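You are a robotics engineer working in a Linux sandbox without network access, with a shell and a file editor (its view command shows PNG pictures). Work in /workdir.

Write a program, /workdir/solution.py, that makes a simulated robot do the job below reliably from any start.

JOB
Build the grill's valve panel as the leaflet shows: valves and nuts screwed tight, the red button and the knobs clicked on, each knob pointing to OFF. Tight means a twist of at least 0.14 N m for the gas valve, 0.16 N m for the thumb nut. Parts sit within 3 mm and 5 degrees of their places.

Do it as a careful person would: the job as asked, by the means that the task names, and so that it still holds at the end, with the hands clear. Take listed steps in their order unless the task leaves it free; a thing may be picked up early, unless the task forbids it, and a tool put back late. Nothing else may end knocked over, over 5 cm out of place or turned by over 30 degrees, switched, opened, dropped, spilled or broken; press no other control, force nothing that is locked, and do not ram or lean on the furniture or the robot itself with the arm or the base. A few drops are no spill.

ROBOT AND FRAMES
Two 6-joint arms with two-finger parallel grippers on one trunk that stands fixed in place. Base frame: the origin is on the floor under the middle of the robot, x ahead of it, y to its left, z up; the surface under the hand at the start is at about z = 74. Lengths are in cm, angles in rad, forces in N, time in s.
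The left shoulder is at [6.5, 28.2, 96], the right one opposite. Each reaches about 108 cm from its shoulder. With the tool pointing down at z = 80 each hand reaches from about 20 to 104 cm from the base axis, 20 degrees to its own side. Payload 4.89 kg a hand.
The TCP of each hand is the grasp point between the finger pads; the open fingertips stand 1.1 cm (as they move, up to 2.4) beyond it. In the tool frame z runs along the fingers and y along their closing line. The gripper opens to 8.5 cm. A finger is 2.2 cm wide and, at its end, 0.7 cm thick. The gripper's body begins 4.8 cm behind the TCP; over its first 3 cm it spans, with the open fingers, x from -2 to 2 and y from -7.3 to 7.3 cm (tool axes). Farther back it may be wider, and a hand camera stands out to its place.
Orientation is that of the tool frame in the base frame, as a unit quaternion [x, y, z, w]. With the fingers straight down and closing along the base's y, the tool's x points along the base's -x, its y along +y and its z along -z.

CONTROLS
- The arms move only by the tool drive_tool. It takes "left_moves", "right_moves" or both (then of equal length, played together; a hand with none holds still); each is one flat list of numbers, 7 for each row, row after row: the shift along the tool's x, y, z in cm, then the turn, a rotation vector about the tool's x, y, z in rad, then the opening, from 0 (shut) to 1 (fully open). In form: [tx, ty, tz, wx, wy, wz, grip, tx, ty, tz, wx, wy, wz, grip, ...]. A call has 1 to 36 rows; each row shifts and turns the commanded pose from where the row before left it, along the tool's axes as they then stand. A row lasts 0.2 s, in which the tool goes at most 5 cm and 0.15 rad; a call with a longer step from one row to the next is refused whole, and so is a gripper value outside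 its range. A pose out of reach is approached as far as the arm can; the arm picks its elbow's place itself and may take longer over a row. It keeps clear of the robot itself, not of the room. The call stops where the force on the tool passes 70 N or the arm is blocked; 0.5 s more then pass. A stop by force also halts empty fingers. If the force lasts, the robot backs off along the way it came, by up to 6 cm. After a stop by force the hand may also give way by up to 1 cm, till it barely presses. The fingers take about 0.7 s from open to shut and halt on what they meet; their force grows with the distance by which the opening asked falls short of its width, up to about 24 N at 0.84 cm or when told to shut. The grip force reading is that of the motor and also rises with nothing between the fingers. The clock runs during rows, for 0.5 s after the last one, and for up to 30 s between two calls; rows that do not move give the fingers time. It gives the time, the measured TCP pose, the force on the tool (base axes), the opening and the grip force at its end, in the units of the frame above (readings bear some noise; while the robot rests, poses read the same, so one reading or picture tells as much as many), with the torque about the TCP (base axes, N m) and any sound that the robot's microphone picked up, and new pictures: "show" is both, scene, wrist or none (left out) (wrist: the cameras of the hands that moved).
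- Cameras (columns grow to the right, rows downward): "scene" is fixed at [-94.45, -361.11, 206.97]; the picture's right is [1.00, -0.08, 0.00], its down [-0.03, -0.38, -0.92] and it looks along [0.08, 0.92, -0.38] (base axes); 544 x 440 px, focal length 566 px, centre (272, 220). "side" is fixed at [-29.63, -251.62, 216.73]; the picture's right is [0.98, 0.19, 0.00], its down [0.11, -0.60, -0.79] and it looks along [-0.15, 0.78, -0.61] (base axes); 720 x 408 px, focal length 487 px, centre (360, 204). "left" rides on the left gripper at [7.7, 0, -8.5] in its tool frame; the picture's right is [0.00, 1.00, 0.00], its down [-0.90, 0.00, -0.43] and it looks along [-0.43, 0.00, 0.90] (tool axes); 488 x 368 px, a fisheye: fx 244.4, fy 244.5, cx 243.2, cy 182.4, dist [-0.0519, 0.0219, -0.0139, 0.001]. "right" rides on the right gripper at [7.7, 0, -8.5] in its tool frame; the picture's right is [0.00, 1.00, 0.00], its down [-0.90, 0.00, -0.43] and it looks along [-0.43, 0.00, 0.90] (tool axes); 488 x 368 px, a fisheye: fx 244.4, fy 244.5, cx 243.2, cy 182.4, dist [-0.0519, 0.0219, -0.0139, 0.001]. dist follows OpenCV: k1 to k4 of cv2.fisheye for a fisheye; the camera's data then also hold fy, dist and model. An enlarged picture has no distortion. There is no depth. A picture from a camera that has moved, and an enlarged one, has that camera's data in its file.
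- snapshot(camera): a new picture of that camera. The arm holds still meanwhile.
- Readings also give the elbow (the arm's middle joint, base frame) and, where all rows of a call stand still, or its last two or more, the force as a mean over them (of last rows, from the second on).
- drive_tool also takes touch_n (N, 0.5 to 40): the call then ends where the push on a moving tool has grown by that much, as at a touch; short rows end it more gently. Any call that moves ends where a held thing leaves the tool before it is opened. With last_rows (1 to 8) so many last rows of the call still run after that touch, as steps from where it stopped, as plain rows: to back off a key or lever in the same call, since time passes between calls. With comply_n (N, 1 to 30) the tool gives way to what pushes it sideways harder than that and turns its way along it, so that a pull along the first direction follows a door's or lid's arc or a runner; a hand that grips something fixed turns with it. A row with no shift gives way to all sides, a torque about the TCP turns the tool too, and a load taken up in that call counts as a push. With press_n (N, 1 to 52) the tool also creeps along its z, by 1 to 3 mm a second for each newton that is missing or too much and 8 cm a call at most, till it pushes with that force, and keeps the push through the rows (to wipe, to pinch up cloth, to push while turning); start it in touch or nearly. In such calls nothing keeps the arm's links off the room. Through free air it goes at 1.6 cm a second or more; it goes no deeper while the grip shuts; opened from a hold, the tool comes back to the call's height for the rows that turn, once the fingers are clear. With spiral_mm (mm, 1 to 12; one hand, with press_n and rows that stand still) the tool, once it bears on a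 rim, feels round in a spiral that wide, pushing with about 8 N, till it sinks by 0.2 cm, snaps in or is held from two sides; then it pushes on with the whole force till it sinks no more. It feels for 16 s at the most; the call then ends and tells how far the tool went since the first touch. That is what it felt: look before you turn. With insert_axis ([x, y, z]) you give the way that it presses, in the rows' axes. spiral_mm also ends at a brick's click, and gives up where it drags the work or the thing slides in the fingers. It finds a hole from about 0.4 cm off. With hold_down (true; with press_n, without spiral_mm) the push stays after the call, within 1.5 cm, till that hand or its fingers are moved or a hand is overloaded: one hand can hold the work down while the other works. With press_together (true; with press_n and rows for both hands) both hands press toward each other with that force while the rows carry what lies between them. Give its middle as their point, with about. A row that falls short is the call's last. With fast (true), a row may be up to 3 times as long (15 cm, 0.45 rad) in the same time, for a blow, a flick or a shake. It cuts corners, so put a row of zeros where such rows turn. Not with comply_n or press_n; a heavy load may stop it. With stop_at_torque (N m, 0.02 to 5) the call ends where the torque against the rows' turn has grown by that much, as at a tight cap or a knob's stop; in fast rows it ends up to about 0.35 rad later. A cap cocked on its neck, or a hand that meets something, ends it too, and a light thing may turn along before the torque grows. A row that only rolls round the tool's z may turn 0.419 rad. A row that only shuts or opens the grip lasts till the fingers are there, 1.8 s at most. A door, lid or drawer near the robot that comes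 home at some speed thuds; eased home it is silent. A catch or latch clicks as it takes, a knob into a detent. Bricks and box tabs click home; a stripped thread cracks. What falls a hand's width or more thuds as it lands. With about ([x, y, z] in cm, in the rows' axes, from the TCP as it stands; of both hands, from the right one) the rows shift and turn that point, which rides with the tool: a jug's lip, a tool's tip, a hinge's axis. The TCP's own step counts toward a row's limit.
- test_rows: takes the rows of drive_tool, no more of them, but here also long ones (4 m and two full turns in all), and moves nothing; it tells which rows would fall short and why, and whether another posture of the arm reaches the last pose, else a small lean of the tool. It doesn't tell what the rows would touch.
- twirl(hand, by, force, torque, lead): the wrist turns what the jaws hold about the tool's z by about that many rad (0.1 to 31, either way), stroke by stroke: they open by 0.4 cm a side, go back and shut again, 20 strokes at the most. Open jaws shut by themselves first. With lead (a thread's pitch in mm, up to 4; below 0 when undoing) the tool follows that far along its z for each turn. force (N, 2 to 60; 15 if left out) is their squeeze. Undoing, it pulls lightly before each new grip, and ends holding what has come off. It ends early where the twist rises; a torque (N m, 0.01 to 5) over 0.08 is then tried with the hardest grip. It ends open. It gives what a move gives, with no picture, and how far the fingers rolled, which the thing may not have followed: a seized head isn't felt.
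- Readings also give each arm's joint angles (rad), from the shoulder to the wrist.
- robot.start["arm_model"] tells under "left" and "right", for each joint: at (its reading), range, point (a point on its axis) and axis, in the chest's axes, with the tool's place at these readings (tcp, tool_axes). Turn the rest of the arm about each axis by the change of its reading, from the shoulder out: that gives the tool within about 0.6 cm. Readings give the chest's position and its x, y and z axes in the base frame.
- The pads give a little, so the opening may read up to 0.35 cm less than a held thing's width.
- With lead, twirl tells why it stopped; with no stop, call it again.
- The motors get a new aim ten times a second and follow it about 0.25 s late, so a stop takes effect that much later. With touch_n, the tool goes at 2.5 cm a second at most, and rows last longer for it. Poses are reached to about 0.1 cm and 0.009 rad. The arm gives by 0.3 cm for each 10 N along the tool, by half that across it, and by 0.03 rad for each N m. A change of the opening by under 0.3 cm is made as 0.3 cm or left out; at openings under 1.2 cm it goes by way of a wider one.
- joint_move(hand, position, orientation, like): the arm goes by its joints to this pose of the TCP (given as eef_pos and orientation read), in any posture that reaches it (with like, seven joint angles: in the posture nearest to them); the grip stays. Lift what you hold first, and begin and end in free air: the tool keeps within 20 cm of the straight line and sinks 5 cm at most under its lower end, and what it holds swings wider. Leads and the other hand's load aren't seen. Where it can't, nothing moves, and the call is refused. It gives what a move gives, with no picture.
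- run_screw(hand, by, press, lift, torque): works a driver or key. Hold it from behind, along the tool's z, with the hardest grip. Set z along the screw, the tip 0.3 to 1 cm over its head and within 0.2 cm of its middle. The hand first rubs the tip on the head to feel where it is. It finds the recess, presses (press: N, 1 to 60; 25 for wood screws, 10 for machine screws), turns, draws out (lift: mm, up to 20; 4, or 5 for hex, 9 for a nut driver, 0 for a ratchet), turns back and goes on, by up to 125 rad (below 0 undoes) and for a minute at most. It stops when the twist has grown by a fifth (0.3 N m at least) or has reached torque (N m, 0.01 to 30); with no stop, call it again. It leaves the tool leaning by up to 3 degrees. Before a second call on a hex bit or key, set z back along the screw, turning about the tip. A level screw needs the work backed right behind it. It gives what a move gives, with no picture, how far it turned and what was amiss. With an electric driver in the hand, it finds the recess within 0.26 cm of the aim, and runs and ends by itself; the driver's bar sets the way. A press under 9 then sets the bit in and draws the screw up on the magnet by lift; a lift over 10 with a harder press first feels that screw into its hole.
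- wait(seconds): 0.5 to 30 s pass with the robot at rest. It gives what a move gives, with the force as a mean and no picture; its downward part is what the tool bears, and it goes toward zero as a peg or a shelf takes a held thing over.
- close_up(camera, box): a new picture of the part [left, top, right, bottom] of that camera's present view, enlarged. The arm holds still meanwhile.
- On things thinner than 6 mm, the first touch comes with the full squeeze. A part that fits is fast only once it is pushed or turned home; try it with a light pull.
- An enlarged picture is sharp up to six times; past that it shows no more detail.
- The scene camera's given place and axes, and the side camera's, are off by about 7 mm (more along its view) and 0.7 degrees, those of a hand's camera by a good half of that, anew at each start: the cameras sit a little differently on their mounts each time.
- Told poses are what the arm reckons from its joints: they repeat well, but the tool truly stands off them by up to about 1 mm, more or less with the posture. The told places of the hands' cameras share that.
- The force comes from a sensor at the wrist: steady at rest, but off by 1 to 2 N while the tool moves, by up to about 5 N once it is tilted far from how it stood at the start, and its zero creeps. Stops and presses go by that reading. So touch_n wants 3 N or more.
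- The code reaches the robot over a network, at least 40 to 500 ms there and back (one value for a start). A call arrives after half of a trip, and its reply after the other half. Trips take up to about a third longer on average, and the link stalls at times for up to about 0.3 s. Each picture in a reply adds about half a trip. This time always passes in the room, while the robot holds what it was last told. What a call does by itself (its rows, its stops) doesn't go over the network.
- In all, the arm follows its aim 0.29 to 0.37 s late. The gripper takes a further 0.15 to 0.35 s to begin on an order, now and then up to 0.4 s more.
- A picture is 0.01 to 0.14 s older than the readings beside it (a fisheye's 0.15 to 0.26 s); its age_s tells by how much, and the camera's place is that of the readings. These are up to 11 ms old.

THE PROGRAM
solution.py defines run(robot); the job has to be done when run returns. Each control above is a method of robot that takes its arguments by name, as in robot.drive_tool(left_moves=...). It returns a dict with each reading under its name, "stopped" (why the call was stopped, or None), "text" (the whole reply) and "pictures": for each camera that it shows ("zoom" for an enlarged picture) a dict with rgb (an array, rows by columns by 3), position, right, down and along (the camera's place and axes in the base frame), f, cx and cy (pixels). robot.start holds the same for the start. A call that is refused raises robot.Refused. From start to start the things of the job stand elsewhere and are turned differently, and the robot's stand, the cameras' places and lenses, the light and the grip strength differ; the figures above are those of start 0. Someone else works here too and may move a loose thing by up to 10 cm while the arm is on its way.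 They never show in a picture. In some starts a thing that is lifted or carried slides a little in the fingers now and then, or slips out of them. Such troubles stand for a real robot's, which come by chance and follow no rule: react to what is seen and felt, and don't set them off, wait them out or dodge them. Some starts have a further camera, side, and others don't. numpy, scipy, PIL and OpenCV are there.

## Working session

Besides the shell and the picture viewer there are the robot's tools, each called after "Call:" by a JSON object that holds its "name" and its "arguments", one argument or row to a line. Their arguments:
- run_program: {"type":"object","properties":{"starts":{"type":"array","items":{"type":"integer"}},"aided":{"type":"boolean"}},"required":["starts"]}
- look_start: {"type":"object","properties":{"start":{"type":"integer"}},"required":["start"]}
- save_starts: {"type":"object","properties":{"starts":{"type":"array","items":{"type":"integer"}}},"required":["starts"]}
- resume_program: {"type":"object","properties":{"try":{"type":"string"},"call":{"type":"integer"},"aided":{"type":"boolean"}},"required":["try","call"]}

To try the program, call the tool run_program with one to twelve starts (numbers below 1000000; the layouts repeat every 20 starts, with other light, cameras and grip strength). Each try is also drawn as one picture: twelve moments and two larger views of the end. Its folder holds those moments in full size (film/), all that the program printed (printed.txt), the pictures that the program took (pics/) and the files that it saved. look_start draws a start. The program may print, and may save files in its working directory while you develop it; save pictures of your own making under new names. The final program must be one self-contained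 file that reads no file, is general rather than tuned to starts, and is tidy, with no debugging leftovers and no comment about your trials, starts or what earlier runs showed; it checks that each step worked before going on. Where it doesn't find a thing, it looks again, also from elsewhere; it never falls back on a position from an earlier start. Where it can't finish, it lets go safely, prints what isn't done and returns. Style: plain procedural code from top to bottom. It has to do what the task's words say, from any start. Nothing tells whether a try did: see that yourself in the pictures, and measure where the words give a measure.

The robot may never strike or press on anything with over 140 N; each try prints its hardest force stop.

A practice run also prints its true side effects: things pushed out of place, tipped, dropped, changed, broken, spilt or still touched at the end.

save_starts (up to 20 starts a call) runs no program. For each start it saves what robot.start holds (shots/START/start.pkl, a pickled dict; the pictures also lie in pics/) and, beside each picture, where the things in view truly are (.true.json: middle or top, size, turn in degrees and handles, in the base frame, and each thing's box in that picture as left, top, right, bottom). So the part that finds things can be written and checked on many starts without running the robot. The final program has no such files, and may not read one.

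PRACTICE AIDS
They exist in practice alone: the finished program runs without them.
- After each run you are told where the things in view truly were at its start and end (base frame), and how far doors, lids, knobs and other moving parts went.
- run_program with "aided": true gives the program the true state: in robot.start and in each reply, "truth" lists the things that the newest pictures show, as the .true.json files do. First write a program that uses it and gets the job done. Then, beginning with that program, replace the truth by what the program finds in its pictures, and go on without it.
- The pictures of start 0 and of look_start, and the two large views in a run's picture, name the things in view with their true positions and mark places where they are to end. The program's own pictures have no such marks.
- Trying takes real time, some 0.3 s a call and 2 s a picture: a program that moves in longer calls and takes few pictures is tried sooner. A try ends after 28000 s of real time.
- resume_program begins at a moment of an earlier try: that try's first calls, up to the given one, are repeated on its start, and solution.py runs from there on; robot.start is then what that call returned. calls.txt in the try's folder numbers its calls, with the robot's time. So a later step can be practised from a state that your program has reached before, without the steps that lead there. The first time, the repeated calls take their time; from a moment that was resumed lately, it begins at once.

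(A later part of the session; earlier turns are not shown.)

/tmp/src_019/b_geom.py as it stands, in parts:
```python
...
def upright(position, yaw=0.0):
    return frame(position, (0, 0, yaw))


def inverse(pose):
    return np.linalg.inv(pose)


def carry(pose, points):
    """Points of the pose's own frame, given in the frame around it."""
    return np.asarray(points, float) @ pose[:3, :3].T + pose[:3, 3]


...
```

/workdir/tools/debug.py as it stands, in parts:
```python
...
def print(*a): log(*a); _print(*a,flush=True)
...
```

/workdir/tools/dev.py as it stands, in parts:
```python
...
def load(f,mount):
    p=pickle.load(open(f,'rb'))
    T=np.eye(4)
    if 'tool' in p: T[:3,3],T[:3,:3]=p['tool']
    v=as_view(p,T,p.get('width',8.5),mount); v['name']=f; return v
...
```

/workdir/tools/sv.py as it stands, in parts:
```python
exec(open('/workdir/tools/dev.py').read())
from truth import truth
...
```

```bash
cd /workdir; cat src/j_hand.py src/k_steps.py
```

```text
# ---------------------------------------------------------------------------
# Taking things up and setting them down
# ---------------------------------------------------------------------------

# An upright part: the width between the fingers, and the height of their tips on the part.
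GRIPS = {"washer": (2.28, -0.2), "valve": (2.57, 0.7), "plate": (5.8, 0.3),
         "nut": (2.38, 0.3), "knob": (2.98, 0.7), "button": (1.89, 0.25)}
# A part on its side: the width between the fingers, and where along its axis they aim.
SIDE_GRIPS = {"valve": (2.97, 1.55), "nut": (2.38, 1.4), "knob": (2.98, 1.85), "button": (1.89, 1.3)}
LEEWAY = 1.4
# The hand's leans; the first has the camera low, and ends with it high when it has turned a part upright.
LEANS = (-0.57, -0.3, 0.0, 0.3, 0.57)


def lies_on_side(thing):
    return tilt_of(thing["pose"]) > 0.8


def grip_width(thing):
    return (SIDE_GRIPS if lies_on_side(thing) else GRIPS)[thing["kind"]][0]


def aimed_at(point, floor, yaw, lean, width):
    """The tool pose that aims at the point and has the lowest corners of the fingertips at the floor."""
    depth = (point[2] - floor - 1.1 * abs(np.sin(lean))) / np.cos(lean)
    return upright(point, yaw) @ frame(turn=(0, lean, 0)) @ pointing_down((0, 0, finger_tip(width) - depth))


def upright_grips(kind, leans=(0.0,)):
    """Tool poses, in the part's frame, that hold an upright part."""
    width, tips = GRIPS[kind]
    yaws = {"plate": [0, np.pi], "valve": np.pi / 6 + np.arange(6) * np.pi / 3}.get(kind, np.arange(24) * np.pi / 12)
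    return [aimed_at((0, 0, tips + 1.2), tips, yaw, lean, width) for yaw in yaws for lean in leans]


def side_grips(thing):
    """Tool poses, in the part's frame, that hold a part on its side; with the first it can be stood up."""
    pose, (width, along) = thing["pose"], SIDE_GRIPS[thing["kind"]]
    point, yaw = carry(pose, (0, 0, along)), np.arctan2(*-pose[1::-1, 2])
    return [inverse(pose) @ aimed_at(point, lowest(thing) + 0.28, yaw + turn, lean, width)
            for turn in (0, np.pi) for lean in LEANS]


def lowest(thing):
    return corners_of(thing["shape"], thing["pose"])[:, 2].min()


def plan_hold(bench, thing, grips, places=None, arms=None):
    """The arm and the tool pose with the most room to take the thing, and that room; it has to reach a place too."""
    room, plans = obstacles(bench, thing), []
    spots = [thing["pose"], *(places or [])[:1]]
    for arm in arms or bench["arms"]:
        usable = [grip for grip in grips if places is None or any(reaches(arm, place @ grip) for place in places)]
        tool, gap = roomiest(arm, room, [thing["pose"] @ grip for grip in usable], grip_width(thing) + LEEWAY)
        stretch = max(norm(spot[:2, 3] - arm["base"][:2]) for spot in spots)
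        plans.append((gap - 0.01 * stretch, arm, tool, gap))
    return max(plans, key=lambda plan: plan[0])[1:]


def grasp(bench, thing, grips, places=None):
    """Look closely at the thing and grip it; gives the arm that holds it."""
    kind, width = thing["kind"], grip_width(thing)
    arm, tool, _ = plan_hold(bench, thing, grips, places)
    if tool is None:
        raise Trouble(f"the {kind} is out of reach")
    arm["opening"] = FULL_WIDTH if kind == "plate" else width + 3
    travel(bench, arm, shifted(tool, (0, 0, 10 if kind == "plate" else 6.5)))
    measure(arm, thing)
    arm, tool, _ = plan_hold(bench, thing, grips, places, [arm])
    if tool is None:
        raise Trouble(f"the {kind} is out of reach")
    arm["opening"] = width + LEEWAY
    move(arm, raised(tool, arm["aim"][2, 3]), rest=2)
    settle(arm, shifted(tool, (0, 0, 3)))
    if feel(arm, tool, 6, 0.5) > 0.25:
        raise Trouble(f"the fingers met something on their way to the {kind}")
    set_fingers(arm, 0)
    if abs(arm["width"] - width) > 0.35:
        raise Trouble(f"the fingers did not get the {kind}")
    arm["load"], arm["hold"] = thing, inverse(arm["tool"]) @ thing["pose"]
    thing["resting"] = shifted(thing["pose"], (*-thing["pose"][:2, 3], -lowest(thing)))
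    return arm


def take(bench, thing, grips, places=None):
    """Grip the thing and lift it; gives the arm that holds it."""
    arm = grasp(bench, thing, grips, places)
    move(arm, shifted(arm["aim"], (0, 0, 3)), pace=1.5)
    return arm


def let_go(arm, rise=4.0):
    """Open the fingers and draw them up; gives the thing that they held, at the pose where it was left."""
    thing, arm["load"] = arm["load"], None
    thing["pose"] = arm["tool"] @ arm["hold"]
    set_fingers(arm, arm["width"] + 1.1)
    move(arm, shifted(arm["aim"], (0, 0, rise)), pace=2, rest=2)
    return thing


def measure_hold(arm, view):
    """Correct how the load sits in the hand; gives whether the view shows it."""
    thing, before = arm["load"], arm["tool"] @ arm["hold"]
    pose, match = fit([view], thing["shape"], before, ANY_WAY, 0.25)
    if match < GOOD_MATCH + 0.1:
        slides = [arm["tool"] @ frame((x, 0, z)) @ arm["hold"] @ frame(turn=inverse(arm["hold"])[:3, 1] * tip)
                  for x in (-0.5, 0, 0.5) for z in (0, 0.6) for tip in (-0.2, 0, 0.2)]
        pose, match = best_fit([view], thing["shape"], slides, ANY_WAY, 0.25)
    if match < GOOD_MATCH:
        return False
    if tilt_of(inverse(before) @ pose) < {"plate": 0, "washer": 0.1}.get(thing["kind"], 0.05):
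        before[:3, 3] = pose[:3, 3]
        pose = fit([view], thing["shape"], before, LEVEL, 0.1)[0]
    arm["hold"] = inverse(arm["tool"]) @ pose
    return True


def load_view(arm):
    """An enlarged picture of what the hand holds."""
    if holds(arm, "plate"):
        return close_up(arm, carry(arm["tool"], [(x, y, 0.5) for x in (-7, 9) for y in (-3, 3)]))
    return close_up(arm, corners_of(arm["load"]["shape"], arm["tool"] @ arm["hold"]))


def free_place(bench, arm, resting, next_grip):
    """A pose for the load on the bare table, near the hand, with room for the present grip and the next."""
    thing, balls = arm["load"], hand_balls(arm["width"] + 1.7)
    room, area = obstacles(bench, thing), cv2.convexHull(np.vstack(bench["spots"])[:, :2].astype(np.float32))
    body, grips = np.pad(filled(thing["shape"])[::5], ((0, 0), (0, 1))), [inverse(arm["hold"]), next_grip]
    spots = [spot for spot in GRID[::8, ::8].reshape(-1, 3) if cv2.pointPolygonTest(area, tuple(spot[:2]), True) > 0]
    for spot in sorted(spots, key=lambda spot: norm(spot - arm["tool"][:3, 3])):
        places = [upright(spot, yaw) @ resting for yaw in np.arange(12) * np.pi / 6]
        for place in sorted(places, key=lambda place: norm(offset(arm["tool"], place @ grips[0])[3:])):
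            tools = [place @ grip for grip in grips]
            if (clearance(room, place, body) > (1 if holds(arm, "plate") else 3.5)
                    and all(clearance(room, tool, balls) > AMPLE for tool in tools)
                    and all(reaches(arm, shifted(tool, shift)) for tool in tools
                            for shift in ((0, 0, -0.5), (-1.5, 0, -0.5), (0, 0, 10)))):
                return place
    raise Trouble(f"there is no room to set the {thing['kind']} down")


def set_down(bench, arm, resting, next_grip):
    """Put the load on a free place of the table, resting in the given way."""
    place = free_place(bench, arm, resting, next_grip)
    travel(bench, arm, shifted(place @ inverse(arm["hold"]), (0, 0, 2)))
    seen = measure_hold(arm, load_view(arm))
    tool = place @ inverse(arm["hold"])
    move(arm, shifted(tool, (0, 0, 0.8 if seen else 2)), pace=1.5)
    feel(arm, shifted(tool, (0, 0, -0.5)), 3, 0.2)
    let_go(arm, 6)["pose"][2, 3] = place[2, 3]


def make_room(bench, thing, wanted, grips, least, places=None):
    """If the wanted grips leave the hand less room than that, carry the thing into the open with any of the grips."""
    if plan_hold(bench, thing, wanted, places)[2] < min(least, plan_hold(bench, thing, grips)[2] - 0.2):
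        arm = take(bench, thing, grips)
        set_down(bench, arm, thing["resting"], wanted[0])


def stand_up(bench, thing):
    """Set a part that lies on its side on its underside."""
    make_room(bench, thing, side_grips(thing)[:1], side_grips(thing), 0.8)
    arm = take(bench, thing, side_grips(thing)[:1])
    set_down(bench, arm, np.eye(4), upright_grips(thing["kind"])[0])


# ---------------------------------------------------------------------------
# Mounting the parts
# ---------------------------------------------------------------------------

# The leaflet's steps: each part and its place along the manifold.
STEPS = [*(("washer", x) for x in STUDS), *(("valve", x) for x in STUDS), ("plate", 0),
         *(("nut", x) for x in POSTS), *(("knob", x) for x in STUDS), ("button", IGNITER)]
# How far above home a part may come to rest when it has found its pin.
ENTERED = {"washer": 0.55, "valve": 1.0, "plate": 0.35, "nut": 0.9, "knob": 0.6, "button": 0.55}
# The pitch of the thread (mm) and the twist that it is tightened to (N m).
THREADS = {"valve": (1.5, 0.2), "nut": (1.0, 0.22)}


def seats_for(bench, kind, x):
    """The poses that the part may have once it is home."""
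    yaws = [0] if kind in ("plate", "knob") else np.arange(12) * np.pi / 6
    return [first(bench, "manifold")["pose"] @ upright((x, 0, SEATS[kind][1]), yaw) for yaw in yaws]


def fetch(bench, kind, x):
    """Take a part of this kind from above; gives the arm that holds it."""
    things = [thing for thing in bench["things"] if thing["kind"] == kind]
    if not things:
        raise Trouble(f"no {kind} is to be seen")
    thing, seats = things[bench["failures"] // 2 % len(things)], seats_for(bench, kind, x)
    if lies_on_side(thing):
        stand_up(bench, thing)
    make_room(bench, thing, upright_grips(kind), upright_grips(kind, LEANS), 0.1, seats)
    return take(bench, thing, upright_grips(kind), seats)


def pin_length(kind):
    """How far above home the part is when it meets the pins."""
    return 1.8 if kind == "plate" else corners_of(SEATS[kind][0], np.eye(4))[:, 2].max() - SEATS[kind][1]


def sight_pin(bench, arm, x):
    """From just beside its place, picture the load and its pin; gives the seat, or None if the pin is not there."""
    thing, manifold = arm["load"], first(bench, "manifold")
    kind, tip = thing["kind"], SEATS[thing["kind"]][0]
    tools = [seat @ inverse(arm["hold"]) for seat in seats_for(bench, kind, x)]
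    tool = roomiest(arm, obstacles(bench, thing), tools, arm["width"] + 1.1)[0]
    if tool is None:
        raise Trouble(f"the {kind}'s place is out of reach")
    travel(bench, arm, tool @ frame((-1.2, 0, -pin_length(kind) - 2)))
    both = [corners_of(thing["shape"], arm["tool"] @ arm["hold"]), corners_of(tip, manifold["pose"] @ frame((x, 0, 0)))]
    view = close_up(arm, np.vstack(both), 2)
    check_hold(arm, view)
    cover = placed(thing["shape"], arm["tool"] @ arm["hold"])
    pose, match = fit([view], manifold["shape"], manifold["pose"], (0.5, 0.5, 0.1, 0, 0, 0.005), 0.35, cover)
    base, tip_match = fit([view], tip, pose @ frame((x, 0, 0)), (0.1, 0.1, 0, 0, 0, 0), 0.08, cover)
    if min(match, tip_match) < GOOD_MATCH - 0.05:
        return None
    manifold["pose"] = pose
    return upright(carry(base, (0, 0, SEATS[kind][1])), yaw_of(pose if kind == "knob" else arm["tool"] @ arm["hold"]))


def sight_manifold(bench, arm):
    """From beside the manifold, picture it and the plate; gives the seat, or None if the manifold is not there."""
    seat = seats_for(bench, "plate", 0)[0]
    toward_robot = -np.sign(seat[0, 1]) * seat[:3, 1]
    travel(bench, arm, shifted(seat @ inverse(arm["hold"]), 9 * toward_robot + (0, 0, 5)))
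    check_hold(arm, load_view(arm))
    if not measure_manifold(bench, arm, 0, placed(PLATE, arm["tool"] @ arm["hold"])):
        return None
    seat = seats_for(bench, "plate", 0)[0]
    move(arm, shifted(seat @ inverse(arm["hold"]), (0, 0, 5)))
    return seat


def check_hold(arm, view):
    kind = arm["load"]["kind"]
    if not measure_hold(arm, view):
        raise Trouble(f"the {kind} is not to be seen between the fingers")
    if tilt_of(DOWN @ arm["hold"]) > 0.1 or (kind in THREADS and abs(arm["hold"][0, 3]) > 0.2):
        raise Trouble(f"the {kind} has shifted in the fingers")


def bring_to_pin(bench, kind, x):
    """Fetch a part and hold it just over its pin; gives the arm, and the tool pose that has the part home."""
    arm = fetch(bench, kind, x)
    for _ in range(2):
        seat = sight_manifold(bench, arm) if kind == "plate" else sight_pin(bench, arm, x)
        if seat is not None:
            home = seat @ inverse(arm["hold"])
            settle(arm, shifted(home, (0, 0, pin_length(kind) + 0.4)))
            return arm, home
        survey(bench)
    raise Trouble("the manifold is not where it should be")


def grasp_on_pin(bench, kind, x):
    """Grip the part that was left on its pin; gives the arm, and the tool pose that has the part home."""
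    thing, bench["on_pin"] = bench["on_pin"], None
    seat, (_, width, height) = seats_for(bench, kind, x)[0], PATCHES[kind]
    colour = top_view(bench["views"], kind, SEATS[kind][1] + height)
    if colour[norm((GRID - seat[:3, 3])[..., :2]) < width / 2].mean() < 0.15:
        raise Trouble(f"the {kind} is not on its pin")
    thing["pose"] = upright(seat[:3, 3], yaw_of(seat if kind == "plate" else thing["pose"]))
    arm = grasp(bench, thing, upright_grips(kind))
    home = upright((*thing["pose"][:2, 3], seat[2, 3]), yaw_of(seat if kind == "knob" else thing["pose"]))
    return arm, home @ inverse(arm["hold"])


def lower_onto_pin(bench, arm, home):
    """Lower the load by feel; if it stays on top of the pin, press, and then feel round for the hole."""
    bench["on_pin"], kind = arm["load"], arm["load"]["kind"]
    feel(arm, shifted(home, (0, 0, -0.4)), 3.5, 0.12)
    for options in ({}, {"spiral_mm": 3}):
        if (arm["tool"] - home)[2, 3] > ENTERED[kind]:
            press(arm, 7, **options)
    if (arm["tool"] - home)[2, 3] > ENTERED[kind]:
        bench["on_pin"] = None
        raise Trouble(f"the {kind} did not go onto its pin")


def screw_tight(arm):
    lead, torque = THREADS[arm["load"]["kind"]]
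    press(arm, 8)
    for _ in range(5):
        reply = note(arm, arm["robot"].twirl(hand=arm["side"], by=31, force=15, torque=torque, lead=lead))
        arm["aim"], arm["opening"] = arm["tool"], arm["width"]
        if reply["stopped"]:
            break
    if "torque asked" not in (reply["stopped"] or ""):
        raise Trouble(f"the {arm['load']['kind']} did not tighten")


def click_on(arm):
    thing = arm["load"]
    for force in (12, 26, 34, 42):
        if not thing.get("clicked"):
            press(arm, force)
    move(arm, arm["tool"])
    if not thing.get("clicked"):
        raise Trouble(f"the {thing['kind']} did not click")


def check_home(bench, arm, thing, x):
    """See that the part sits in its place, and count it as one with the manifold."""
    kind, manifold = thing["kind"], first(bench, "manifold")
    measure(arm, thing, ANY_WAY)
    measure_manifold(bench, arm, x, placed(thing["shape"], thing["pose"]))
    miss = inverse(seats_for(bench, kind, x)[0]) @ thing["pose"]
    turned = abs(yaw_of(miss)) if kind in ("plate", "knob") else 0
    if norm(miss[:3, 3]) > 0.3 or max(tilt_of(miss), turned) > 0.08:
        raise Trouble(f"the {kind} does not sit in its place")
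    seat = upright((x, 0, SEATS[kind][1]), yaw_of(miss))
    bench["assembly"] = manifold["shape"] = manifold["shape"] + placed(thing["shape"], seat)
    bench["things"], bench["on_pin"] = [other for other in bench["things"] if other is not thing], None


def mount(bench, kind, x):
    """Do one step of the leaflet, or finish it if its part was left on the pin."""
    arm, home = grasp_on_pin(bench, kind, x) if bench["on_pin"] else bring_to_pin(bench, kind, x)
    lower_onto_pin(bench, arm, home)
    if kind in THREADS:
        screw_tight(arm)
    elif kind in ("knob", "button"):
        click_on(arm)
    check_home(bench, arm, let_go(arm, 6 if kind == "plate" else 4), x)


def free_hand(bench, arm):
    """Put down what the hand still holds, and lift it."""
    arm["aim"], thing = arm["tool"], arm["load"]
    if thing and thing is bench["on_pin"]:
        let_go(arm)
    elif thing:
        move(arm, shifted(arm["aim"], (0, 0, 3)), pace=1.5)
        measure_hold(arm, load_view(arm))
        resting = np.eye(4) if tilt_of(DOWN @ arm["hold"]) < 1.2 else thing["resting"]
        set_down(bench, arm, resting, inverse(arm["hold"]))
    elif arm["opening"] == 0:
        set_fingers(arm, arm["width"] + 1.1)
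    move(arm, raised(arm["aim"], HIGH))
    arm["opening"] = FULL_WIDTH


def run(robot):
    arms = [new_arm(robot, side) for side in ("left", "right")]
    work({"arms": arms, "todo": list(STEPS), "assembly": MANIFOLD, "things": [], "spots": [], "surveys": 0,
          "on_pin": None, "failures": 0}, robot)


def work(bench, robot):
    arms = bench["arms"]
    while bench["todo"] and bench["failures"] < 7:
        try:
            if bench["failures"]:
                for arm in arms:
                    free_hand(bench, arm)
            if bench["failures"] or not bench["surveys"]:
                survey(bench)
            if not all(arm["calibrated"] for arm in arms):
                for arm in arms[::-1]:
                    if not arm["calibrated"]:
                        calibrate(bench, arm)
                take_stock(bench)
            mount(bench, *bench["todo"][0])
            bench["todo"], bench["failures"] = bench["todo"][1:], 0
        except (Trouble, robot.Refused) as trouble:
            print(f"Trying again: {trouble}.")
            bench["failures"] += 1
    for arm in arms:
        try:
            free_hand(bench, arm)
            park(arm, arm["swing"])
        except (Trouble, robot.Refused) as trouble:
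            print(f"Could not clear the {arm['side']} hand: {trouble}.")
    print("Not done:", ", ".join(kind for kind, _ in bench["todo"])) if bench["todo"] else print("The panel is built.")
```

```bash
cd /workdir; cat tools/debug.py tools/dev.py tools/slip.py tools/mk.sh tools/stats.py; ls runs | tail -30; ls runs/020_start0 | head -60
```

```text
# ---- development only ----
import pickle
np.set_printoptions(precision=3,suppress=True,linewidth=170)
DBG={'n':0,'calls':0,'tag':'p'}
_print=print
LOG=[]
def log(*a):
    if not LOG: LOG.append(open('log.txt','w'))
    _print(*a,file=LOG[0],flush=True)
def print(*a): log(*a); _print(*a,flush=True)
def keep(view,name):
    d={k:(v.copy() if k=='mount' else v) for k,v in view.items() if k not in('tone','tint','usable')}
    pickle.dump(d,open('%s.pkl'%name,'wb')); cv2.imwrite('%s.png'%name,view['rgb'][...,::-1]); view['name']=name; return view
def ps(T): return '%s y%.1f t%.1f'%(T[:3,3].round(2),np.degrees(yaw_of(T)),np.degrees(tilt_of(T)))
def say(tag,arm,r):
    s=arm['side']
    extra=[l for l in r['text'].split('\n') if not l.startswith(('t:','left_','right_','chest','left joints','right joints','truth'))]
    log('  ',tag,'t',r['t'],s[0],ps(arm['tool']@DOWN),'F',arm['force'].round(1),'T',arm['torque'].round(2),'w',arm['width'],*[e.replace('the commanded pose now lies on the row\'s line, as far along as the tool got','').replace('the force on the tool changed by as much as was asked','TOUCH') for e in extra])
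def side_view(robot,name,X,size=25):
    p=robot.start['pictures']['side']; c=np.array(X)-p['position']; d=c@p['along']
    u=p['cx']+p['f']*(c@p['right'])/d; v=p['cy']+p['f']*(c@p['down'])/d; s=p['f']*size/2/d
    r=robot.close_up(camera='side',box=[int(u-s),int(v-s),int(u+s),int(v+s)]); cv2.imwrite(name+'.png',r['pictures']['zoom']['rgb'][::-1,::-1,::-1])
_note,_as_view,_fit=note,as_view,fit
def note(arm,r):
    _note(arm,r)
    if 'aim' in arm:
        DBG['calls']+=1; say('#%d'%DBG['calls'],arm,r)
    return r
def as_view(*a):
    DBG['n']+=1; DBG['calls']+=1
    return keep(_as_view(*a),'%s%03d'%(DBG['tag'],DBG['n']))
def fit(views,shape,pose,*a,**k):
    p,q=_fit(views,shape,pose,*a,**k)
    if views[0]['dist'] is None:
        name=[n for n,s in {**SHAPES,'stud':STUD,'screw':SCREW,'pin':PIN,'stem':STEM}.items() if len(s)==len(shape) and np.array_equal(s[0]['corners'],shape[0]['corners'])] or ['assembly']
        d=offset(pose,p); log('   fit',name[0],views[-1].get('name'),'%.2f'%q,ps(p),'moved',d[:3].round(2),np.degrees(d[3:]).round(1))
        views[-1].setdefault('fits',[]).append((name[0],shape,p)); pickle.dump([(n,s if len(s)<12 else None,p,views[-1]['mount'].copy()) for n,s,p in views[-1]['fits']],open(views[-1]['name']+'.fits','wb'))
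    return p,q
def save_state(bench,name):
    b=dict(bench); b['views']=[]; b['arms']=[{k:v for k,v in a.items() if k!='robot'} for a in bench['arms']]
    pickle.dump(b,open('state_%s.pkl'%name,'wb')); log('== state',name,'call',DBG['calls'])
def load_state(robot,path,calls):
    b=pickle.load(open(path,'rb')); DBG['calls']=calls
    for a in b['arms']:
        a['robot']=robot; a.setdefault('swing',0.); a.setdefault('barred',[]); a.setdefault('base',a['chest']+a['model']['point'][0])
    return b
def show_things(bench):
    for t in bench['things']: log('  ',t['kind'],ps(t['pose']),'%.2f %.2f'%(t.get('match',0),t.get('score',0)))

import time
_mount,_take_stock,_feel=mount,take_stock,feel
def mount(bench,kind,x):
    save_state(bench,'%02d'%(13-len(bench['todo']))+'_%d'%DBG['calls']); log('== mount',kind,x,time.strftime('%H:%M:%S'))
    _mount(bench,kind,x)
def take_stock(bench):
    try: _take_stock(bench)
    finally: show_things(bench)
_check_home,_lower,_measure_hold,_measure_manifold=check_home,lower_onto_pin,measure_hold,measure_manifold
def check_home(bench,arm,thing,x):
    try: _check_home(bench,arm,thing,x)
    finally: log('>> seat',thing['kind'],ps(inverse(seats_for(bench,thing['kind'],x)[0])@thing['pose']))
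def lower_onto_pin(bench,arm,home):
    _lower(bench,arm,home); log('>> gap',arm['load']['kind'],'%.2f'%(arm['tool']-home)[2,3])
def measure_hold(arm,view):
    h=arm['hold']; r=_measure_hold(arm,view); log('>> hold',arm['load']['kind'],arm['side'],ps(DOWN@arm['hold']),'slid',(arm['hold']-h)[:3,3].round(2)); return r
def measure_manifold(bench,arm,*a):
    p=first(bench,'manifold')['pose']; r=_measure_manifold(bench,arm,*a); d=offset(p,first(bench,'manifold')['pose']); log('>> manifold',r,d[:3].round(2),np.degrees(d[5]).round(1)); return r
import sys,pickle,glob,time; sys.path.insert(0,'/workdir/tools')
src=''.join(open(f).read() for f in sorted(glob.glob('/workdir/src/*.py')))
exec(compile(src,'solution','exec'))
np.set_printoptions(precision=3,suppress=True,linewidth=150)
def load(f,mount):
    p=pickle.load(open(f,'rb'))
    T=np.eye(4)
    if 'tool' in p: T[:3,3],T[:3,:3]=p['tool']
    v=as_view(p,T,p.get('width',8.5),mount); v['name']=f; return v
def draw(view,items,scale=1,cover=()):
    im=cv2.resize(view['rgb'],None,fx=scale,fy=scale,interpolation=cv2.INTER_CUBIC)[...,::-1].copy()
    for shape,pose in items:
        pts,px,n,tr,sc=visible_edges(view,shape,pose,cover)
        if len(px)==0: continue
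        off,sure=edge_offsets(view,px,n,np.maximum(0.02*sc,0.9))
        for p,s in zip(px,sure):
            cv2.circle(im,tuple(np.round(((p+0.5)*scale-0.5)*16).astype(int)),12,(0,255,0) if s>0.4 else (255,0,255),-1,cv2.LINE_AA,4)
    return im[::-1,::-1].copy()
def sheet(ims,out='/workdir/view/a.png',cols=3,size=None):
    if size: ims=[cv2.resize(i,None,fx=size/max(i.shape[:2]),fy=size/max(i.shape[:2]),interpolation=cv2.INTER_AREA) for i in ims]
    H=max(i.shape[0] for i in ims); W=max(i.shape[1] for i in ims)
    L=[np.pad(i,((0,H-i.shape[0]),(0,W-i.shape[1]),(0,0))) for i in ims]
    while len(L)%cols: L.append(L[0]*0)
    cv2.imwrite(out,np.vstack([np.hstack(L[i:i+cols]) for i in range(0,len(L),cols)]))
def rect(view,O,A,B,na,nb,res,gridon=True):
    """a to the right, b up; grid labelled in cm from O"""
    a,b=np.meshgrid((np.arange(na)-na//2)/res,-(np.arange(nb)-nb//2)/res)
    uv=project(view,np.array(O)+a[...,None]*A+b[...,None]*B).astype(np.float32)
    im=cv2.remap(view['rgb'],uv[...,0],uv[...,1],cv2.INTER_CUBIC)[...,::-1].copy()
    if not gridon: return im
    o=im.copy()
    for k in np.arange(-40,41,0.5 if res>70 else 1):
        x=int(round(na//2+k*res)); y=int(round(nb//2-k*res))
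        if 0<=x<na: cv2.line(o,(x,0),(x,nb),(255,255,0)); cv2.putText(im,'%g'%k,(x+2,10),0,0.35,(255,0,255))
        if 0<=y<nb: cv2.line(o,(0,y),(na,y),(255,255,0)); cv2.putText(im,'%g'%k,(2,y-2),0,0.35,(255,0,255))
    return cv2.addWeighted(im,0.7,o,0.3,0)
def pose_str(T): return '%s yaw %.2f tilt %.2f'%(T[:3,3],np.degrees(yaw_of(T)),np.degrees(tilt_of(T)))
def lv(f,mount=None):
    v=pickle.load(open(f,'rb')); v['name']=f
    v['tone']=cv2.GaussianBlur(np.sqrt(v["rgb"].astype(np.float32) + 8), (0, 0), 0.9)
    if mount is not None: v['mount']=mount
    return v

# ---- development only: let go of the load in mid-carry ----
SLIP={'p':0.0,'rng':None}
_travel=travel
def travel(bench,arm,goal):
    if not arm['load'] or SLIP['rng'] is None or SLIP['rng'].random()>SLIP['p']*(SLIP.get(arm['load']['kind'],1)): return _travel(bench,arm,goal)
    global move
    real=move
    def cut(a,*goals,**k):
        if a is not arm: return real(a,*goals,**k)
        if len(goals)<2 or goals[-1] is not goal: return real(a,*goals,**k)
        poses=(route(a,goals,4.0)+[goal]*4)[-36:] if len(route(a,goals,4.0))<32 else None
        if poses is None: return real(a,*goals,**k)
        n=int(SLIP['rng'].integers(0,len(poses)-3)); rows=rows_for(a,poses[:n+4]); key=a['side']+'_moves'
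        r=np.reshape(rows[key],(-1,7)); r[n:,6]=min(1,(a['width']+1.2)/8.5)
        note(a,a['robot'].drive_tool(**{key:r.ravel().tolist()})); a['aim']=a['tool']; a['opening']=a['width']
        lost,a['load']=a['load'],None
        log('>> dropped',lost['kind'],'row',n,'of',len(poses),ps(poses[min(n+2,len(poses)-1)]@a['hold']))
        raise Trouble('dropped the '+lost['kind'])
    move=cut
    try: _travel(bench,arm,goal)
    finally: move=real
#!/bin/bash
cat /workdir/src/*.py /workdir/tools/debug.py - > /workdir/solution.py
import re,glob,sys,numpy as np,collections
np.set_printoptions(precision=2,suppress=True,linewidth=170)
G=collections.defaultdict(list);S=collections.defaultdict(list);M=collections.defaultdict(list);slid=[]
num=r'(-?\d+\.?\d*)'
for f in sorted(sum([glob.glob('/workdir/runs/%s_*/log.txt'%r) for r in sys.argv[1:]],[])):
    for l in open(f):
        if m:=re.match(r'>> gap (\w+) (\S+)',l): G[m[1]].append(float(m[2]))
        if m:=re.match(r'>> seat (\w+) \[(.*)\] y(\S+) t(\S+)',l): S[m[1]].append([*map(float,m[2].split()),float(m[3]),float(m[4])])
        if m:=re.match(r'   fit (\w+) p\d+ (\S+)',l): M[m[1]].append(float(m[2]))
        if m:=re.match(r'>> hold (\w+) (\w+) \[(.*)\] y\S+ t(\S+) slid \[(.*)\]',l):
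            d=np.array(m[5].split(),float); t=float(m[4])
            if np.linalg.norm(d)>0.33 or min(t,abs(t-57.3),abs(t-90))>2.5: slid.append('%s %s %s t%.0f'%(f.split('_')[-1][:-8],m[1],d,t))
for k in G:
    s=np.array(S[k]); print(k,len(s),'gap',np.percentile(G[k],[0,50,100]),'xy max %.2f'%np.hypot(s[:,0],s[:,1]).max(),'z',np.percentile(s[:,2],[0,50,100]),'tilt max',s[:,4].max(),'yaw max %.1f'%abs(s[:,3]).max() if k in('knob','plate') else '')
for k in ('stud','screw','pin','stem','washer','nut','button'): print(k,np.percentile(M[k],[0,5,50]),end='; ')
print(); print('; '.join(slid))
017_start13
017_start14
017_start2
017_start3
017_start5
017_start6
017_start7
017_start8
017_start9
018_start0
018_start1
019_start1
019_start10
019_start15
019_start16
019_start17
019_start18
019_start19
019_start22
019_start23
019_start28
019_start6
020_start0
020_start1
020_start12
020_start13
020_start14
020_start4
020_start7
020_start9
calls.txt
film
film.png
log.txt
p001.pkl
p001.png
p002.pkl
p002.png
p003.pkl
p003.png
p004.pkl
p004.png
p005.pkl
p005.png
p006.pkl
p006.png
p007.pkl
p007.png
p008.pkl
p008.png
p009.pkl
p009.png
p010.fits
p010.pkl
p010.png
p011.pkl
p011.png
p012.fits
p012.pkl
p012.png
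p013.pkl
p013.png
p014.fits
p014.pkl
p014.png
p015.pkl
p015.png
p016.fits
p016.pkl
p016.png
p017.pkl
p017.png
p018.fits
p018.pkl
p018.png
p019.pkl
p019.png
p020.fits
p020.pkl
p020.png
p021.pkl
p021.png
p022.fits
p022.pkl
p022.png
p023.pkl
p023.png
p024.fits
p024.pkl
p024.png
```

```bash
cd /workdir; tail -75 solution.py; ls runs/020_start0 | grep -v '^p[0-9]'; cat view/truth.txt | head -30
```

```text
        if a is not arm: return real(a,*goals,**k)
        if len(goals)<2 or goals[-1] is not goal: return real(a,*goals,**k)
        poses=(route(a,goals,4.0)+[goal]*4)[-36:] if len(route(a,goals,4.0))<32 else None
        if poses is None: return real(a,*goals,**k)
        n=int(SLIP['rng'].integers(0,len(poses)-3)); rows=rows_for(a,poses[:n+4]); key=a['side']+'_moves'
        r=np.reshape(rows[key],(-1,7)); r[n:,6]=min(1,(a['width']+1.2)/8.5)
        note(a,a['robot'].drive_tool(**{key:r.ravel().tolist()})); a['aim']=a['tool']; a['opening']=a['width']
        lost,a['load']=a['load'],None
        log('>> dropped',lost['kind'],'row',n,'of',len(poses),ps(poses[min(n+2,len(poses)-1)]@a['hold']))
        raise Trouble('dropped the '+lost['kind'])
    move=cut
    try: _travel(bench,arm,goal)
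    finally: move=real
TR={}
_keep=keep
def run(robot):
    arms = [new_arm(robot, side) for side in ("left", "right")]
    bench={"arms": arms, "todo": list(STEPS), "assembly": MANIFOLD, "things": [], "spots": [], "surveys": 0,"on_pin": None, "failures": 0}
    seed=int(robot.start['left_eef_pos'][0]*100); rng=np.random.default_rng(seed)
    snap=robot.snapshot
    def look(name):
        truth=[]
        bench['views']=[]; 
        for arm in arms:
            for x, y in ((63, 36), (63, 10), (41, 10), (41, 36)):
                spot = pointing_down((x, y * arm["outward"], HIGH)); call_on(bench, arm, spot); move(arm, raised(arm["aim"], HIGH), spot, rest=2)
                r=robot.snapshot(camera=arm['side']); v=as_view(r['pictures'][arm['side']],arm['tool'],arm['width'],arm['mount']); bench['views'].append(v)
                t=r['truth']; t=t['things'] if isinstance(t,dict) else t
                for th in t:
                    if not any(o['name']==th['name'] and norm(np.subtract(o['centre'],th['centre']))<0.3 for o in truth): truth.append(th)
        pickle.dump(dict(views=[v['name'] for v in bench['views']],truth=truth,todo=bench['todo'],assembly=bench['assembly']),open(name+'.survey','wb'))
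        for t in truth:
            if t['name'] in NAMES: log('>> truth',name,t['name'],t['centre'],t['yaw'],t['tilt'],t['foot_top_z'])
        return truth
    NAMES={'control knob':'knob','gas valve':'valve','sealing washer':'washer','spark button':'button','thumb nut':'nut','fascia plate':'plate'}
    survey(bench)
    for arm in arms[::-1]: calibrate(bench,arm)
    take_stock(bench)
    late=STARTS_LATE(robot)
    if late:
        while bench['todo'][0][0]!='nut' and bench['failures']<5:
            try: mount(bench,*bench['todo'][0]); bench['todo']=bench['todo'][1:]
            except Trouble as e:
                log('trouble',e); bench['failures']+=1
                for arm in arms: free_hand(bench,arm)
                survey(bench)
    SLIP['rng']=rng
    for rnd in range(3 if late else 2):
        for kind,x in bench['todo']:
            if kind=='plate' or (not late and kind=='knob' and x>-5): continue
            try:
                SLIP['p']=0; arm=fetch(bench,kind,x); thing=arm['load']; SLIP['p']=1
                try: sight_pin(bench,arm,x)
                finally: bench['things']=[t for t in bench['things'] if t is not thing]
            except (Trouble,robot.Refused) as e: log('trouble',e)
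            SLIP['p']=0
            try:
                for arm in arms: free_hand(bench,arm)
            except Trouble as e: log('trouble',e)
        truth=look('s%d'%rnd)
        try: take_stock(bench)
        except Trouble as e: log(e); return
        zooms=[]
        for t in truth:
            k=NAMES.get(t['name'])
            if k in [s[0] for s in bench['todo']] and k!='plate' and t['centre'][2]>70 and (t['foot_top_z'][0]>74.1 or (t['tilt']>3 and k!='valve')):
                c=np.array(t['centre']); arm=arms[int(c[1]<0)]
                tool=pointing_down(c+(0,0,9),0)
                if not reaches(arm,tool): arm=arms[int(c[1]>=0)]
                try:
                    arm['opening']=6; travel(bench,arm,tool); v=close_up(arm,c+np.array([[-2.5,-2.5,0],[2.5,2.5,0]]),1.0); zooms.append((v['name'],t))
                except Trouble as e: log(e)
        pickle.dump(zooms,open('s%d.zooms'%rnd,'wb'))
def STARTS_LATE(robot): return round(robot.start['left_eef_pos'][0],1) not in EARLY
EARLY= [57.0, 62.4, 62.9, 60.8]
calls.txt
film
film.png
log.txt
pics
printed.txt
s0.survey
s0.zooms
s1.survey
s1.zooms
solution.py
== 0 [56.98, 30.42, 103.91] [61.71, -24.62, 102.02] [0.0, 1.0, 0.0, -0.001] [-0.01, 0.0, 96.02] ['scene', 'right', 'left', 'side'] (368, 488, 3) 244.4
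    control knob [57.3, -28.1, 75.2] [3.6, 3.4, 2.4] -22.0 0 [74.0, 76.4] 
    control knob [49.8, -27.2, 75.2] [3.6, 3.4, 2.4] -180.0 0 [74.0, 76.4] 
    control knob [39.4, -27.0, 75.2] [3.6, 3.4, 2.4] 1.0 0 [74.0, 76.4] 
    fascia plate [39.2, -5.2, 74.8] [30.6, 5.8, 1.7] -87.0 0 [74.0, 75.7] 
    gas manifold [52.8, -5.6, 78.7] [29.0, 10.4, 9.3] 99.0 0 [74.0, 83.3] 
    gas valve [49.5, 25.0, 75.3] [2.6, 3.0, 4.8] 99.0 90 [74.0, 76.6] 
    gas valve [45.6, 32.5, 75.3] [2.6, 3.0, 4.8] 3.0 90 [74.0, 76.6] 
    gas valve [37.4, 20.7, 75.3] [2.6, 3.0, 4.8] 151.0 90 [74.0, 76.6] 
    leaflet [79.2, -5.2, 87.3] [42.0, 19.3, 26.5] -85.0 0 [74.0, 100.5] 
    peg board [54.0, 16.0, 75.3] [5.0, 17.0, 2.6] -82.0 0 [74.0, 76.6] 
    sealing washer [48.2, 15.2, 76.2] [2.3, 2.2, 0.4] -82.0 0 [76.0, 76.4] 
    sealing washer [54.0, 16.0, 76.2] [2.3, 2.2, 0.4] -82.0 0 [76.0, 76.4] 
    sealing washer [59.7, 16.7, 76.2] [2.3, 2.2, 0.4] -82.0 0 [76.0, 76.4] 
    spark button [70.3, -37.0, 74.9] [1.9, 1.9, 1.8] -9.0 0 [74.0, 75.8] 
    thumb nut [62.5, -25.5, 74.7] [2.4, 2.4, 1.4] 86.0 0 [74.0, 75.4] 
    thumb nut [31.8, -6.3, 74.7] [2.4, 2.4, 1.4] -76.0 0 [74.0, 75.4] 
== 1 [65.31, 22.85, 102.4] [64.6, -29.53, 109.64] [-0.001, 1.0, 0.0, 0.0] [-0.0, -0.0, 96.0] ['scene', 'right', 'left', 'side'] (368, 488, 3) 244.4
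    control knob [64.4, -20.8, 75.2] [3.6, 3.4, 2.4] 159.0 0 [74.0, 76.4] 
    control knob [56.6, -31.1, 75.2] [3.6, 3.4, 2.4] 87.0 0 [74.0, 76.4] 
    control knob [75.4, -23.0, 75.2] [3.6, 3.4, 2.4] -176.0 0 [74.0, 76.4] 
    fascia plate [37.1, 13.0, 74.8] [30.6, 5.8, 1.7] -93.0 0 [74.0, 75.7] 
    gas manifold [55.4, -1.7, 78.7] [29.0, 10.4, 9.3] 98.0 0 [74.0, 83.3] 
    gas valve [49.2, 39.6, 75.3] [2.6, 3.0, 4.8] 32.0 90 [74.0, 76.6] 
    gas valve [37.5, 34.7, 75.3] [2.6, 3.0, 4.8] 11.0 90 [74.0, 76.6] 
    gas valve [58.2, 40.1, 75.3] [2.6, 3.0, 4.8] -16.0 90 [74.0, 76.6] 
    leaflet [80.1, 10.5, 87.3] [42.0, 19.3, 26.5] -89.0 0 [74.0, 100.5] 
    peg board [57.2, 20.3, 75.3] [5.0, 17.0, 2.6] -102.0 0 [74.0, 76.6] 
    sealing washer [51.5, 21.5, 76.2] [2.3, 2.2, 0.4] -102.0 0 [76.0, 76.4] 
    sealing washer [57.2, 20.3, 76.2] [2.3, 2.2, 0.4] -102.0 0 [76.0, 76.4] 
```

```bash
cd /workdir; cat > /tmp/ls020.py <<'E'
exec(open('/workdir/tools/dev.py').read())
NAMES={'control knob':'knob','gas valve':'valve','sealing washer':'washer','spark button':'button','thumb nut':'nut','fascia plate':'plate'}
for f in sorted(glob.glob('runs/020_*/s?.survey')):
    s=pickle.load(open(f,'rb'))
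    man=[t for t in s['truth'] if t['name']=='gas manifold'][0]
    M=upright((*man['centre'][:2],74),np.radians(man['yaw']))
    try: z=pickle.load(open(f.replace('survey','zooms'),'rb'))
    except: z=[]
    print(f,len(s['todo']))
    for n,t in z:
        c=carry(inverse(M),t['centre'])
        print('    ',n,NAMES[t['name']],np.round(t['centre'],1),'rel',c.round(1),'tilt',t['tilt'],'z',np.round(np.array(t['foot_top_z'])-74,2))
print(t)
E
python3 /tmp/ls020.py
```

```text
runs/020_start0/s0.survey 13
     p049 washer [48.7 14.5 76. ] rel [20.5  0.9  2. ] tilt 57 z [0.7 3.3]
     p050 washer [52.7 11.3 74.2] rel [16.7 -2.5  0.2] tilt 180 z [0.  0.4]
     p051 valve [53.  -5.4 80.2] rel [ 0.2 -0.2  6.2] tilt 0 z [3.8 8.6]
     p052 nut [ 41.7 -30.9  74.7] rel [-23.3  14.9   0.7] tilt 180 z [0.  1.4]
     p053 knob [47.1 -6.5 75.6] rel [0.  5.8 1.6] tilt 97 z [-0.8  4. ]
runs/020_start0/s1.survey 13
     p077 washer [48.7 14.5 76. ] rel [20.5  0.9  2. ] tilt 57 z [0.7 3.3]
     p078 washer [52.7 11.3 74.2] rel [16.7 -2.5  0.2] tilt 180 z [0.  0.4]
     p079 valve [53.  -5.3 80.2] rel [ 0.3 -0.2  6.2] tilt 0 z [3.8 8.6]
     p080 nut [ 69.7 -20.4  74.7] rel [-17.3 -14.4   0.7] tilt 180 z [0.  1.4]
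     p081 knob [47.1 -6.5 75.6] rel [0.  5.8 1.6] tilt 97 z [-0.8  4. ]
     p082 knob [ 45.5 -21.2  75.6] rel [-14.3   9.7   1.6] tilt 97 z [-0.8  4. ]
     p083 button [62.3 -6.7 74.9] rel [-2.6 -9.2  0.9] tilt 90 z [-0.4  2.2]
runs/020_start1/s0.survey 6
     p086 nut [ 52.7 -12.6  75.7] rel [-10.7   3.4   1.7] tilt 0 z [1.  2.4]
     p087 knob [ 64.3 -18.3  75.6] rel [-17.2  -7.8   1.6] tilt 98 z [-1.   4.2]
     p088 knob [ 58.4 -19.5  75.6] rel [-18.   -1.9   1.6] tilt 98 z [-1.   4.2]
     p089 knob [ 63.1 -12.   75.7] rel [-10.8  -7.1   1.7] tilt 18 z [-0.2  3.6]
     p090 button [64.4 10.6 74.9] rel [11.6 -9.9  0.9] tilt 180 z [0.  1.8]
runs/020_start1/s1.survey 6
     p105 nut [ 52.7 -12.6  75.7] rel [-10.7   3.4   1.7] tilt 0 z [1.  2.4]
     p106 nut [ 64.7 -18.3  74.7] rel [-17.2  -8.2   0.7] tilt 180 z [0.  1.4]
     p107 knob [ 66.1 -22.8  75.6] rel [-21.8  -9.3   1.6] tilt 97 z [-0.8  4. ]
     p108 knob [ 58.4 -19.5  75.6] rel [-18.   -1.9   1.6] tilt 98 z [-1.   4.2]
     p109 knob [ 63.1 -12.   75.7] rel [-10.8  -7.1   1.7] tilt 18 z [-0.2  3.6]
     p110 button [68.9  7.  74.9] rel [  7.7 -14.2   0.9] tilt 180 z [0.  1.8]
runs/020_start1/s2.survey 6
     p125 nut [ 52.7 -12.6  75.7] rel [-10.7   3.4   1.7] tilt 0 z [1.  2.4]
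     p126 knob [ 66.1 -22.8  75.6] rel [-21.8  -9.3   1.6] tilt 97 z [-0.8  4. ]
     p127 knob [ 58.4 -19.5  75.6] rel [-18.   -1.9   1.6] tilt 98 z [-1.   4.2]
     p128 knob [ 63.1 -12.   75.7] rel [-10.8  -7.1   1.7] tilt 18 z [-0.2  3.6]
     p129 button [68.2  7.  74.9] rel [  7.8 -13.5   0.9] tilt 180 z [0.  1.8]
runs/020_start12/s0.survey 6
runs/020_start12/s1.survey 6
     p100 knob [62.2 16.4 83.3] rel [-6.4 -0.7  9.3] tilt 0 z [ 8.1 10.5]
     p101 knob [72.3 16.2 75.6] rel [-6.4  9.4  1.6] tilt 97 z [-0.8  4. ]
runs/020_start12/s2.survey 6
     p118 nut [76.4 15.  75.2] rel [-5.2 13.5  1.2] tilt 92 z [-0.4  2.8]
     p119 knob [62.2 16.4 83.3] rel [-6.4 -0.7  9.3] tilt 0 z [ 8.1 10.5]
     p120 knob [72.3 16.2 75.6] rel [-6.4  9.4  1.6] tilt 97 z [-0.8  4. ]
     p121 button [41.4  3.9 74.9] rel [  6.5 -21.3   0.9] tilt 90 z [-0.2  2. ]
runs/020_start13/s0.survey 13
     p043 washer [55.8 15.1 74.2] rel [-16.9  -2.3   0.2] tilt 180 z [0.  0.4]
     p044 washer [61.   4.7 74.2] rel [-6.5  2.9  0.2] tilt 180 z [0.  0.4]
     p045 nut [ 57.6 -26.3  74.7] rel [24.5 -0.5  0.7] tilt 180 z [0.  1.4]
runs/020_start13/s1.survey 13
     p072 washer [55.8 15.1 74.2] rel [-16.9  -2.3   0.2] tilt 180 z [0.  0.4]
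     p073 washer [61.   4.7 74.2] rel [-6.5  2.9  0.2] tilt 180 z [0.  0.4]
     p074 valve [56.5  4.8 80.2] rel [-6.6 -1.6  6.2] tilt 0 z [3.8 8.6]
     p075 nut [59.2  4.3 78.5] rel [-6.1  1.1  4.5] tilt 180 z [3.8 5.2]
runs/020_start14/s0.survey 6
     p084 nut [ 48.7 -27.1  74.7] rel [16.3 -8.7  0.7] tilt 180 z [0.  1.4]
     p085 button [ 52.8 -41.8  74.9] rel [31.  -4.6  0.9] tilt 90 z [-0.2  2. ]
runs/020_start14/s1.survey 6
     p100 nut [56.6 -4.  82.8] rel [-6.8 -0.8  8.8] tilt 180 z [8.1 9.5]
     p101 nut [ 65.5 -29.6  74.7] rel [18.8  8.1  0.7] tilt 180 z [0.  1.4]
     p102 knob [ 56.7 -11.   83.7] rel [ 0.2 -0.7  9.7] tilt 97 z [ 7.3 12.1]
     p103 button [ 52.8 -41.8  74.9] rel [31.  -4.6  0.9] tilt 90 z [-0.2  2. ]
runs/020_start14/s2.survey 6
     p121 nut [56.6 -4.  82.8] rel [-6.8 -0.8  8.8] tilt 180 z [8.1 9.5]
     p122 nut [59.7  2.7 82.8] rel [-13.5   2.3   8.8] tilt 180 z [8.1 9.5]
     p123 knob [ 56.6 -11.1  83.7] rel [ 0.3 -0.8  9.7] tilt 97 z [ 7.3 12.1]
     p124 button [ 52.8 -41.8  74.9] rel [31.  -4.6  0.9] tilt 90 z [-0.2  2. ]
runs/020_start4/s0.survey 13
     p045 washer [53.9  2.6 77.5] rel [-6.3  2.8  3.5] tilt 154 z [2.8 4.3]
     p046 nut [ 62.4 -22.1  75.2] rel [19.6  6.5  1.2] tilt 90 z [-0.1  2.6]
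     p047 nut [ 43.9 -19.3  74.7] rel [ 13.3 -11.1   0.7] tilt 180 z [0.  1.4]
     p048 knob [ 29.1 -21.   75.2] rel [ 12.2 -26.    1.2] tilt 180 z [0.  2.4]
     p049 button [61.9 -2.6 74.9] rel [0.4 9.7 0.9] tilt 89 z [-0.4  2.3]
runs/020_start4/s1.survey 13
     p067 washer [53.9  2.6 77.5] rel [-6.3  2.8  3.5] tilt 154 z [2.8 4.3]
     p068 nut [ 62.4 -22.1  75.2] rel [19.6  6.5  1.2] tilt 90 z [-0.1  2.6]
     p069 nut [ 44.6 -16.2  74.7] rel [10.4 -9.9  0.7] tilt 180 z [0.  1.4]
     p070 knob [ 29.1 -21.   75.2] rel [ 12.2 -26.    1.2] tilt 180 z [0.  2.4]
     p071 button [61.9 -2.6 74.9] rel [0.4 9.7 0.9] tilt 89 z [-0.4  2.3]
runs/020_start7/s0.survey 13
     p043 washer [47.8 -0.8 78.4] rel [-0.4 -0.2  4.4] tilt 25 z [3.7 5.2]
     p044 washer [51.2  0.8 74.2] rel [-1.8  3.3  0.2] tilt 180 z [0.  0.4]
     p045 nut [35.8  6.4 75.2] rel [ -8.4 -11.6   1.2] tilt 90 z [-0.5  2.9]
     p046 nut [ 56.3 -26.6  74.7] rel [25.9  6.5  0.7] tilt 180 z [0.  1.4]
     p047 button [ 58.1 -14.8  74.9] rel [14.3  9.1  0.9] tilt 90 z [-0.1  2. ]
runs/020_start7/s1.survey 13
     p074 washer [47.8 -0.8 78.4] rel [-0.4 -0.2  4.4] tilt 25 z [3.7 5.2]
     p075 washer [51.2  0.8 74.2] rel [-1.8  3.3  0.2] tilt 180 z [0.  0.4]
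     p076 valve [48.6 21.9 77.4] rel [-23.    2.2   3.4] tilt 0 z [1.  5.8]
     p077 nut [35.8  6.4 75.2] rel [ -8.4 -11.6   1.2] tilt 90 z [-0.5  2.9]
     p078 nut [ 56.2 -26.8  74.7] rel [26.1  6.4  0.7] tilt 180 z [0.  1.4]
     p079 button [ 58.1 -14.8  74.9] rel [14.3  9.1  0.9] tilt 90 z [-0.1  2. ]
runs/020_start9/s0.survey 6
     p084 nut [48.   2.3 83. ] rel [13.7 -1.   9. ] tilt 17 z [ 7.8 10.1]
     p085 knob [ 56.4 -35.7  75.6] rel [-25.2   0.    1.6] tilt 98 z [-1.   4.2]
runs/020_start9/s1.survey 6
     p100 nut [ 39.1 -38.5  75.2] rel [-23.8  17.5   1.2] tilt 90 z [-0.1  2.5]
     p101 nut [48.   2.3 83. ] rel [13.7 -1.   9. ] tilt 18 z [ 7.8 10.1]
     p102 knob [ 51.1 -22.6  83.3] rel [-11.3   2.    9.3] tilt 0 z [ 8.1 10.5]
     p103 knob [ 56.4 -35.7  75.6] rel [-25.2   0.    1.6] tilt 98 z [-1.   4.2]
     p104 button [49.9 -4.8 83. ] rel [ 6.3 -1.2  9. ] tilt 0 z [8.1 9.9]
runs/020_start9/s2.survey 6
     p118 nut [ 39.1 -38.5  75.2] rel [-23.8  17.5   1.2] tilt 90 z [-0.1  2.5]
     p119 nut [48.   2.3 83. ] rel [13.7 -1.   9. ] tilt 18 z [ 7.8 10.1]
     p120 knob [ 51.1 -22.6  83.3] rel [-11.3   2.    9.3] tilt 0 z [ 8.1 10.5]
     p121 knob [ 56.4 -35.7  75.6] rel [-25.2   0.    1.6] tilt 98 z [-1.   4.2]
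     p122 button [49.9 -4.8 83. ] rel [ 6.3 -1.2  9. ] tilt 0 z [8.1 9.9]
{'name': 'spark button', 'centre': [49.9, -4.8, 83.0], 'size': [1.9, 1.9, 1.8], 'yaw': -168.0, 'tilt': 0, 'foot_top_z': [82.1, 83.9]}
```

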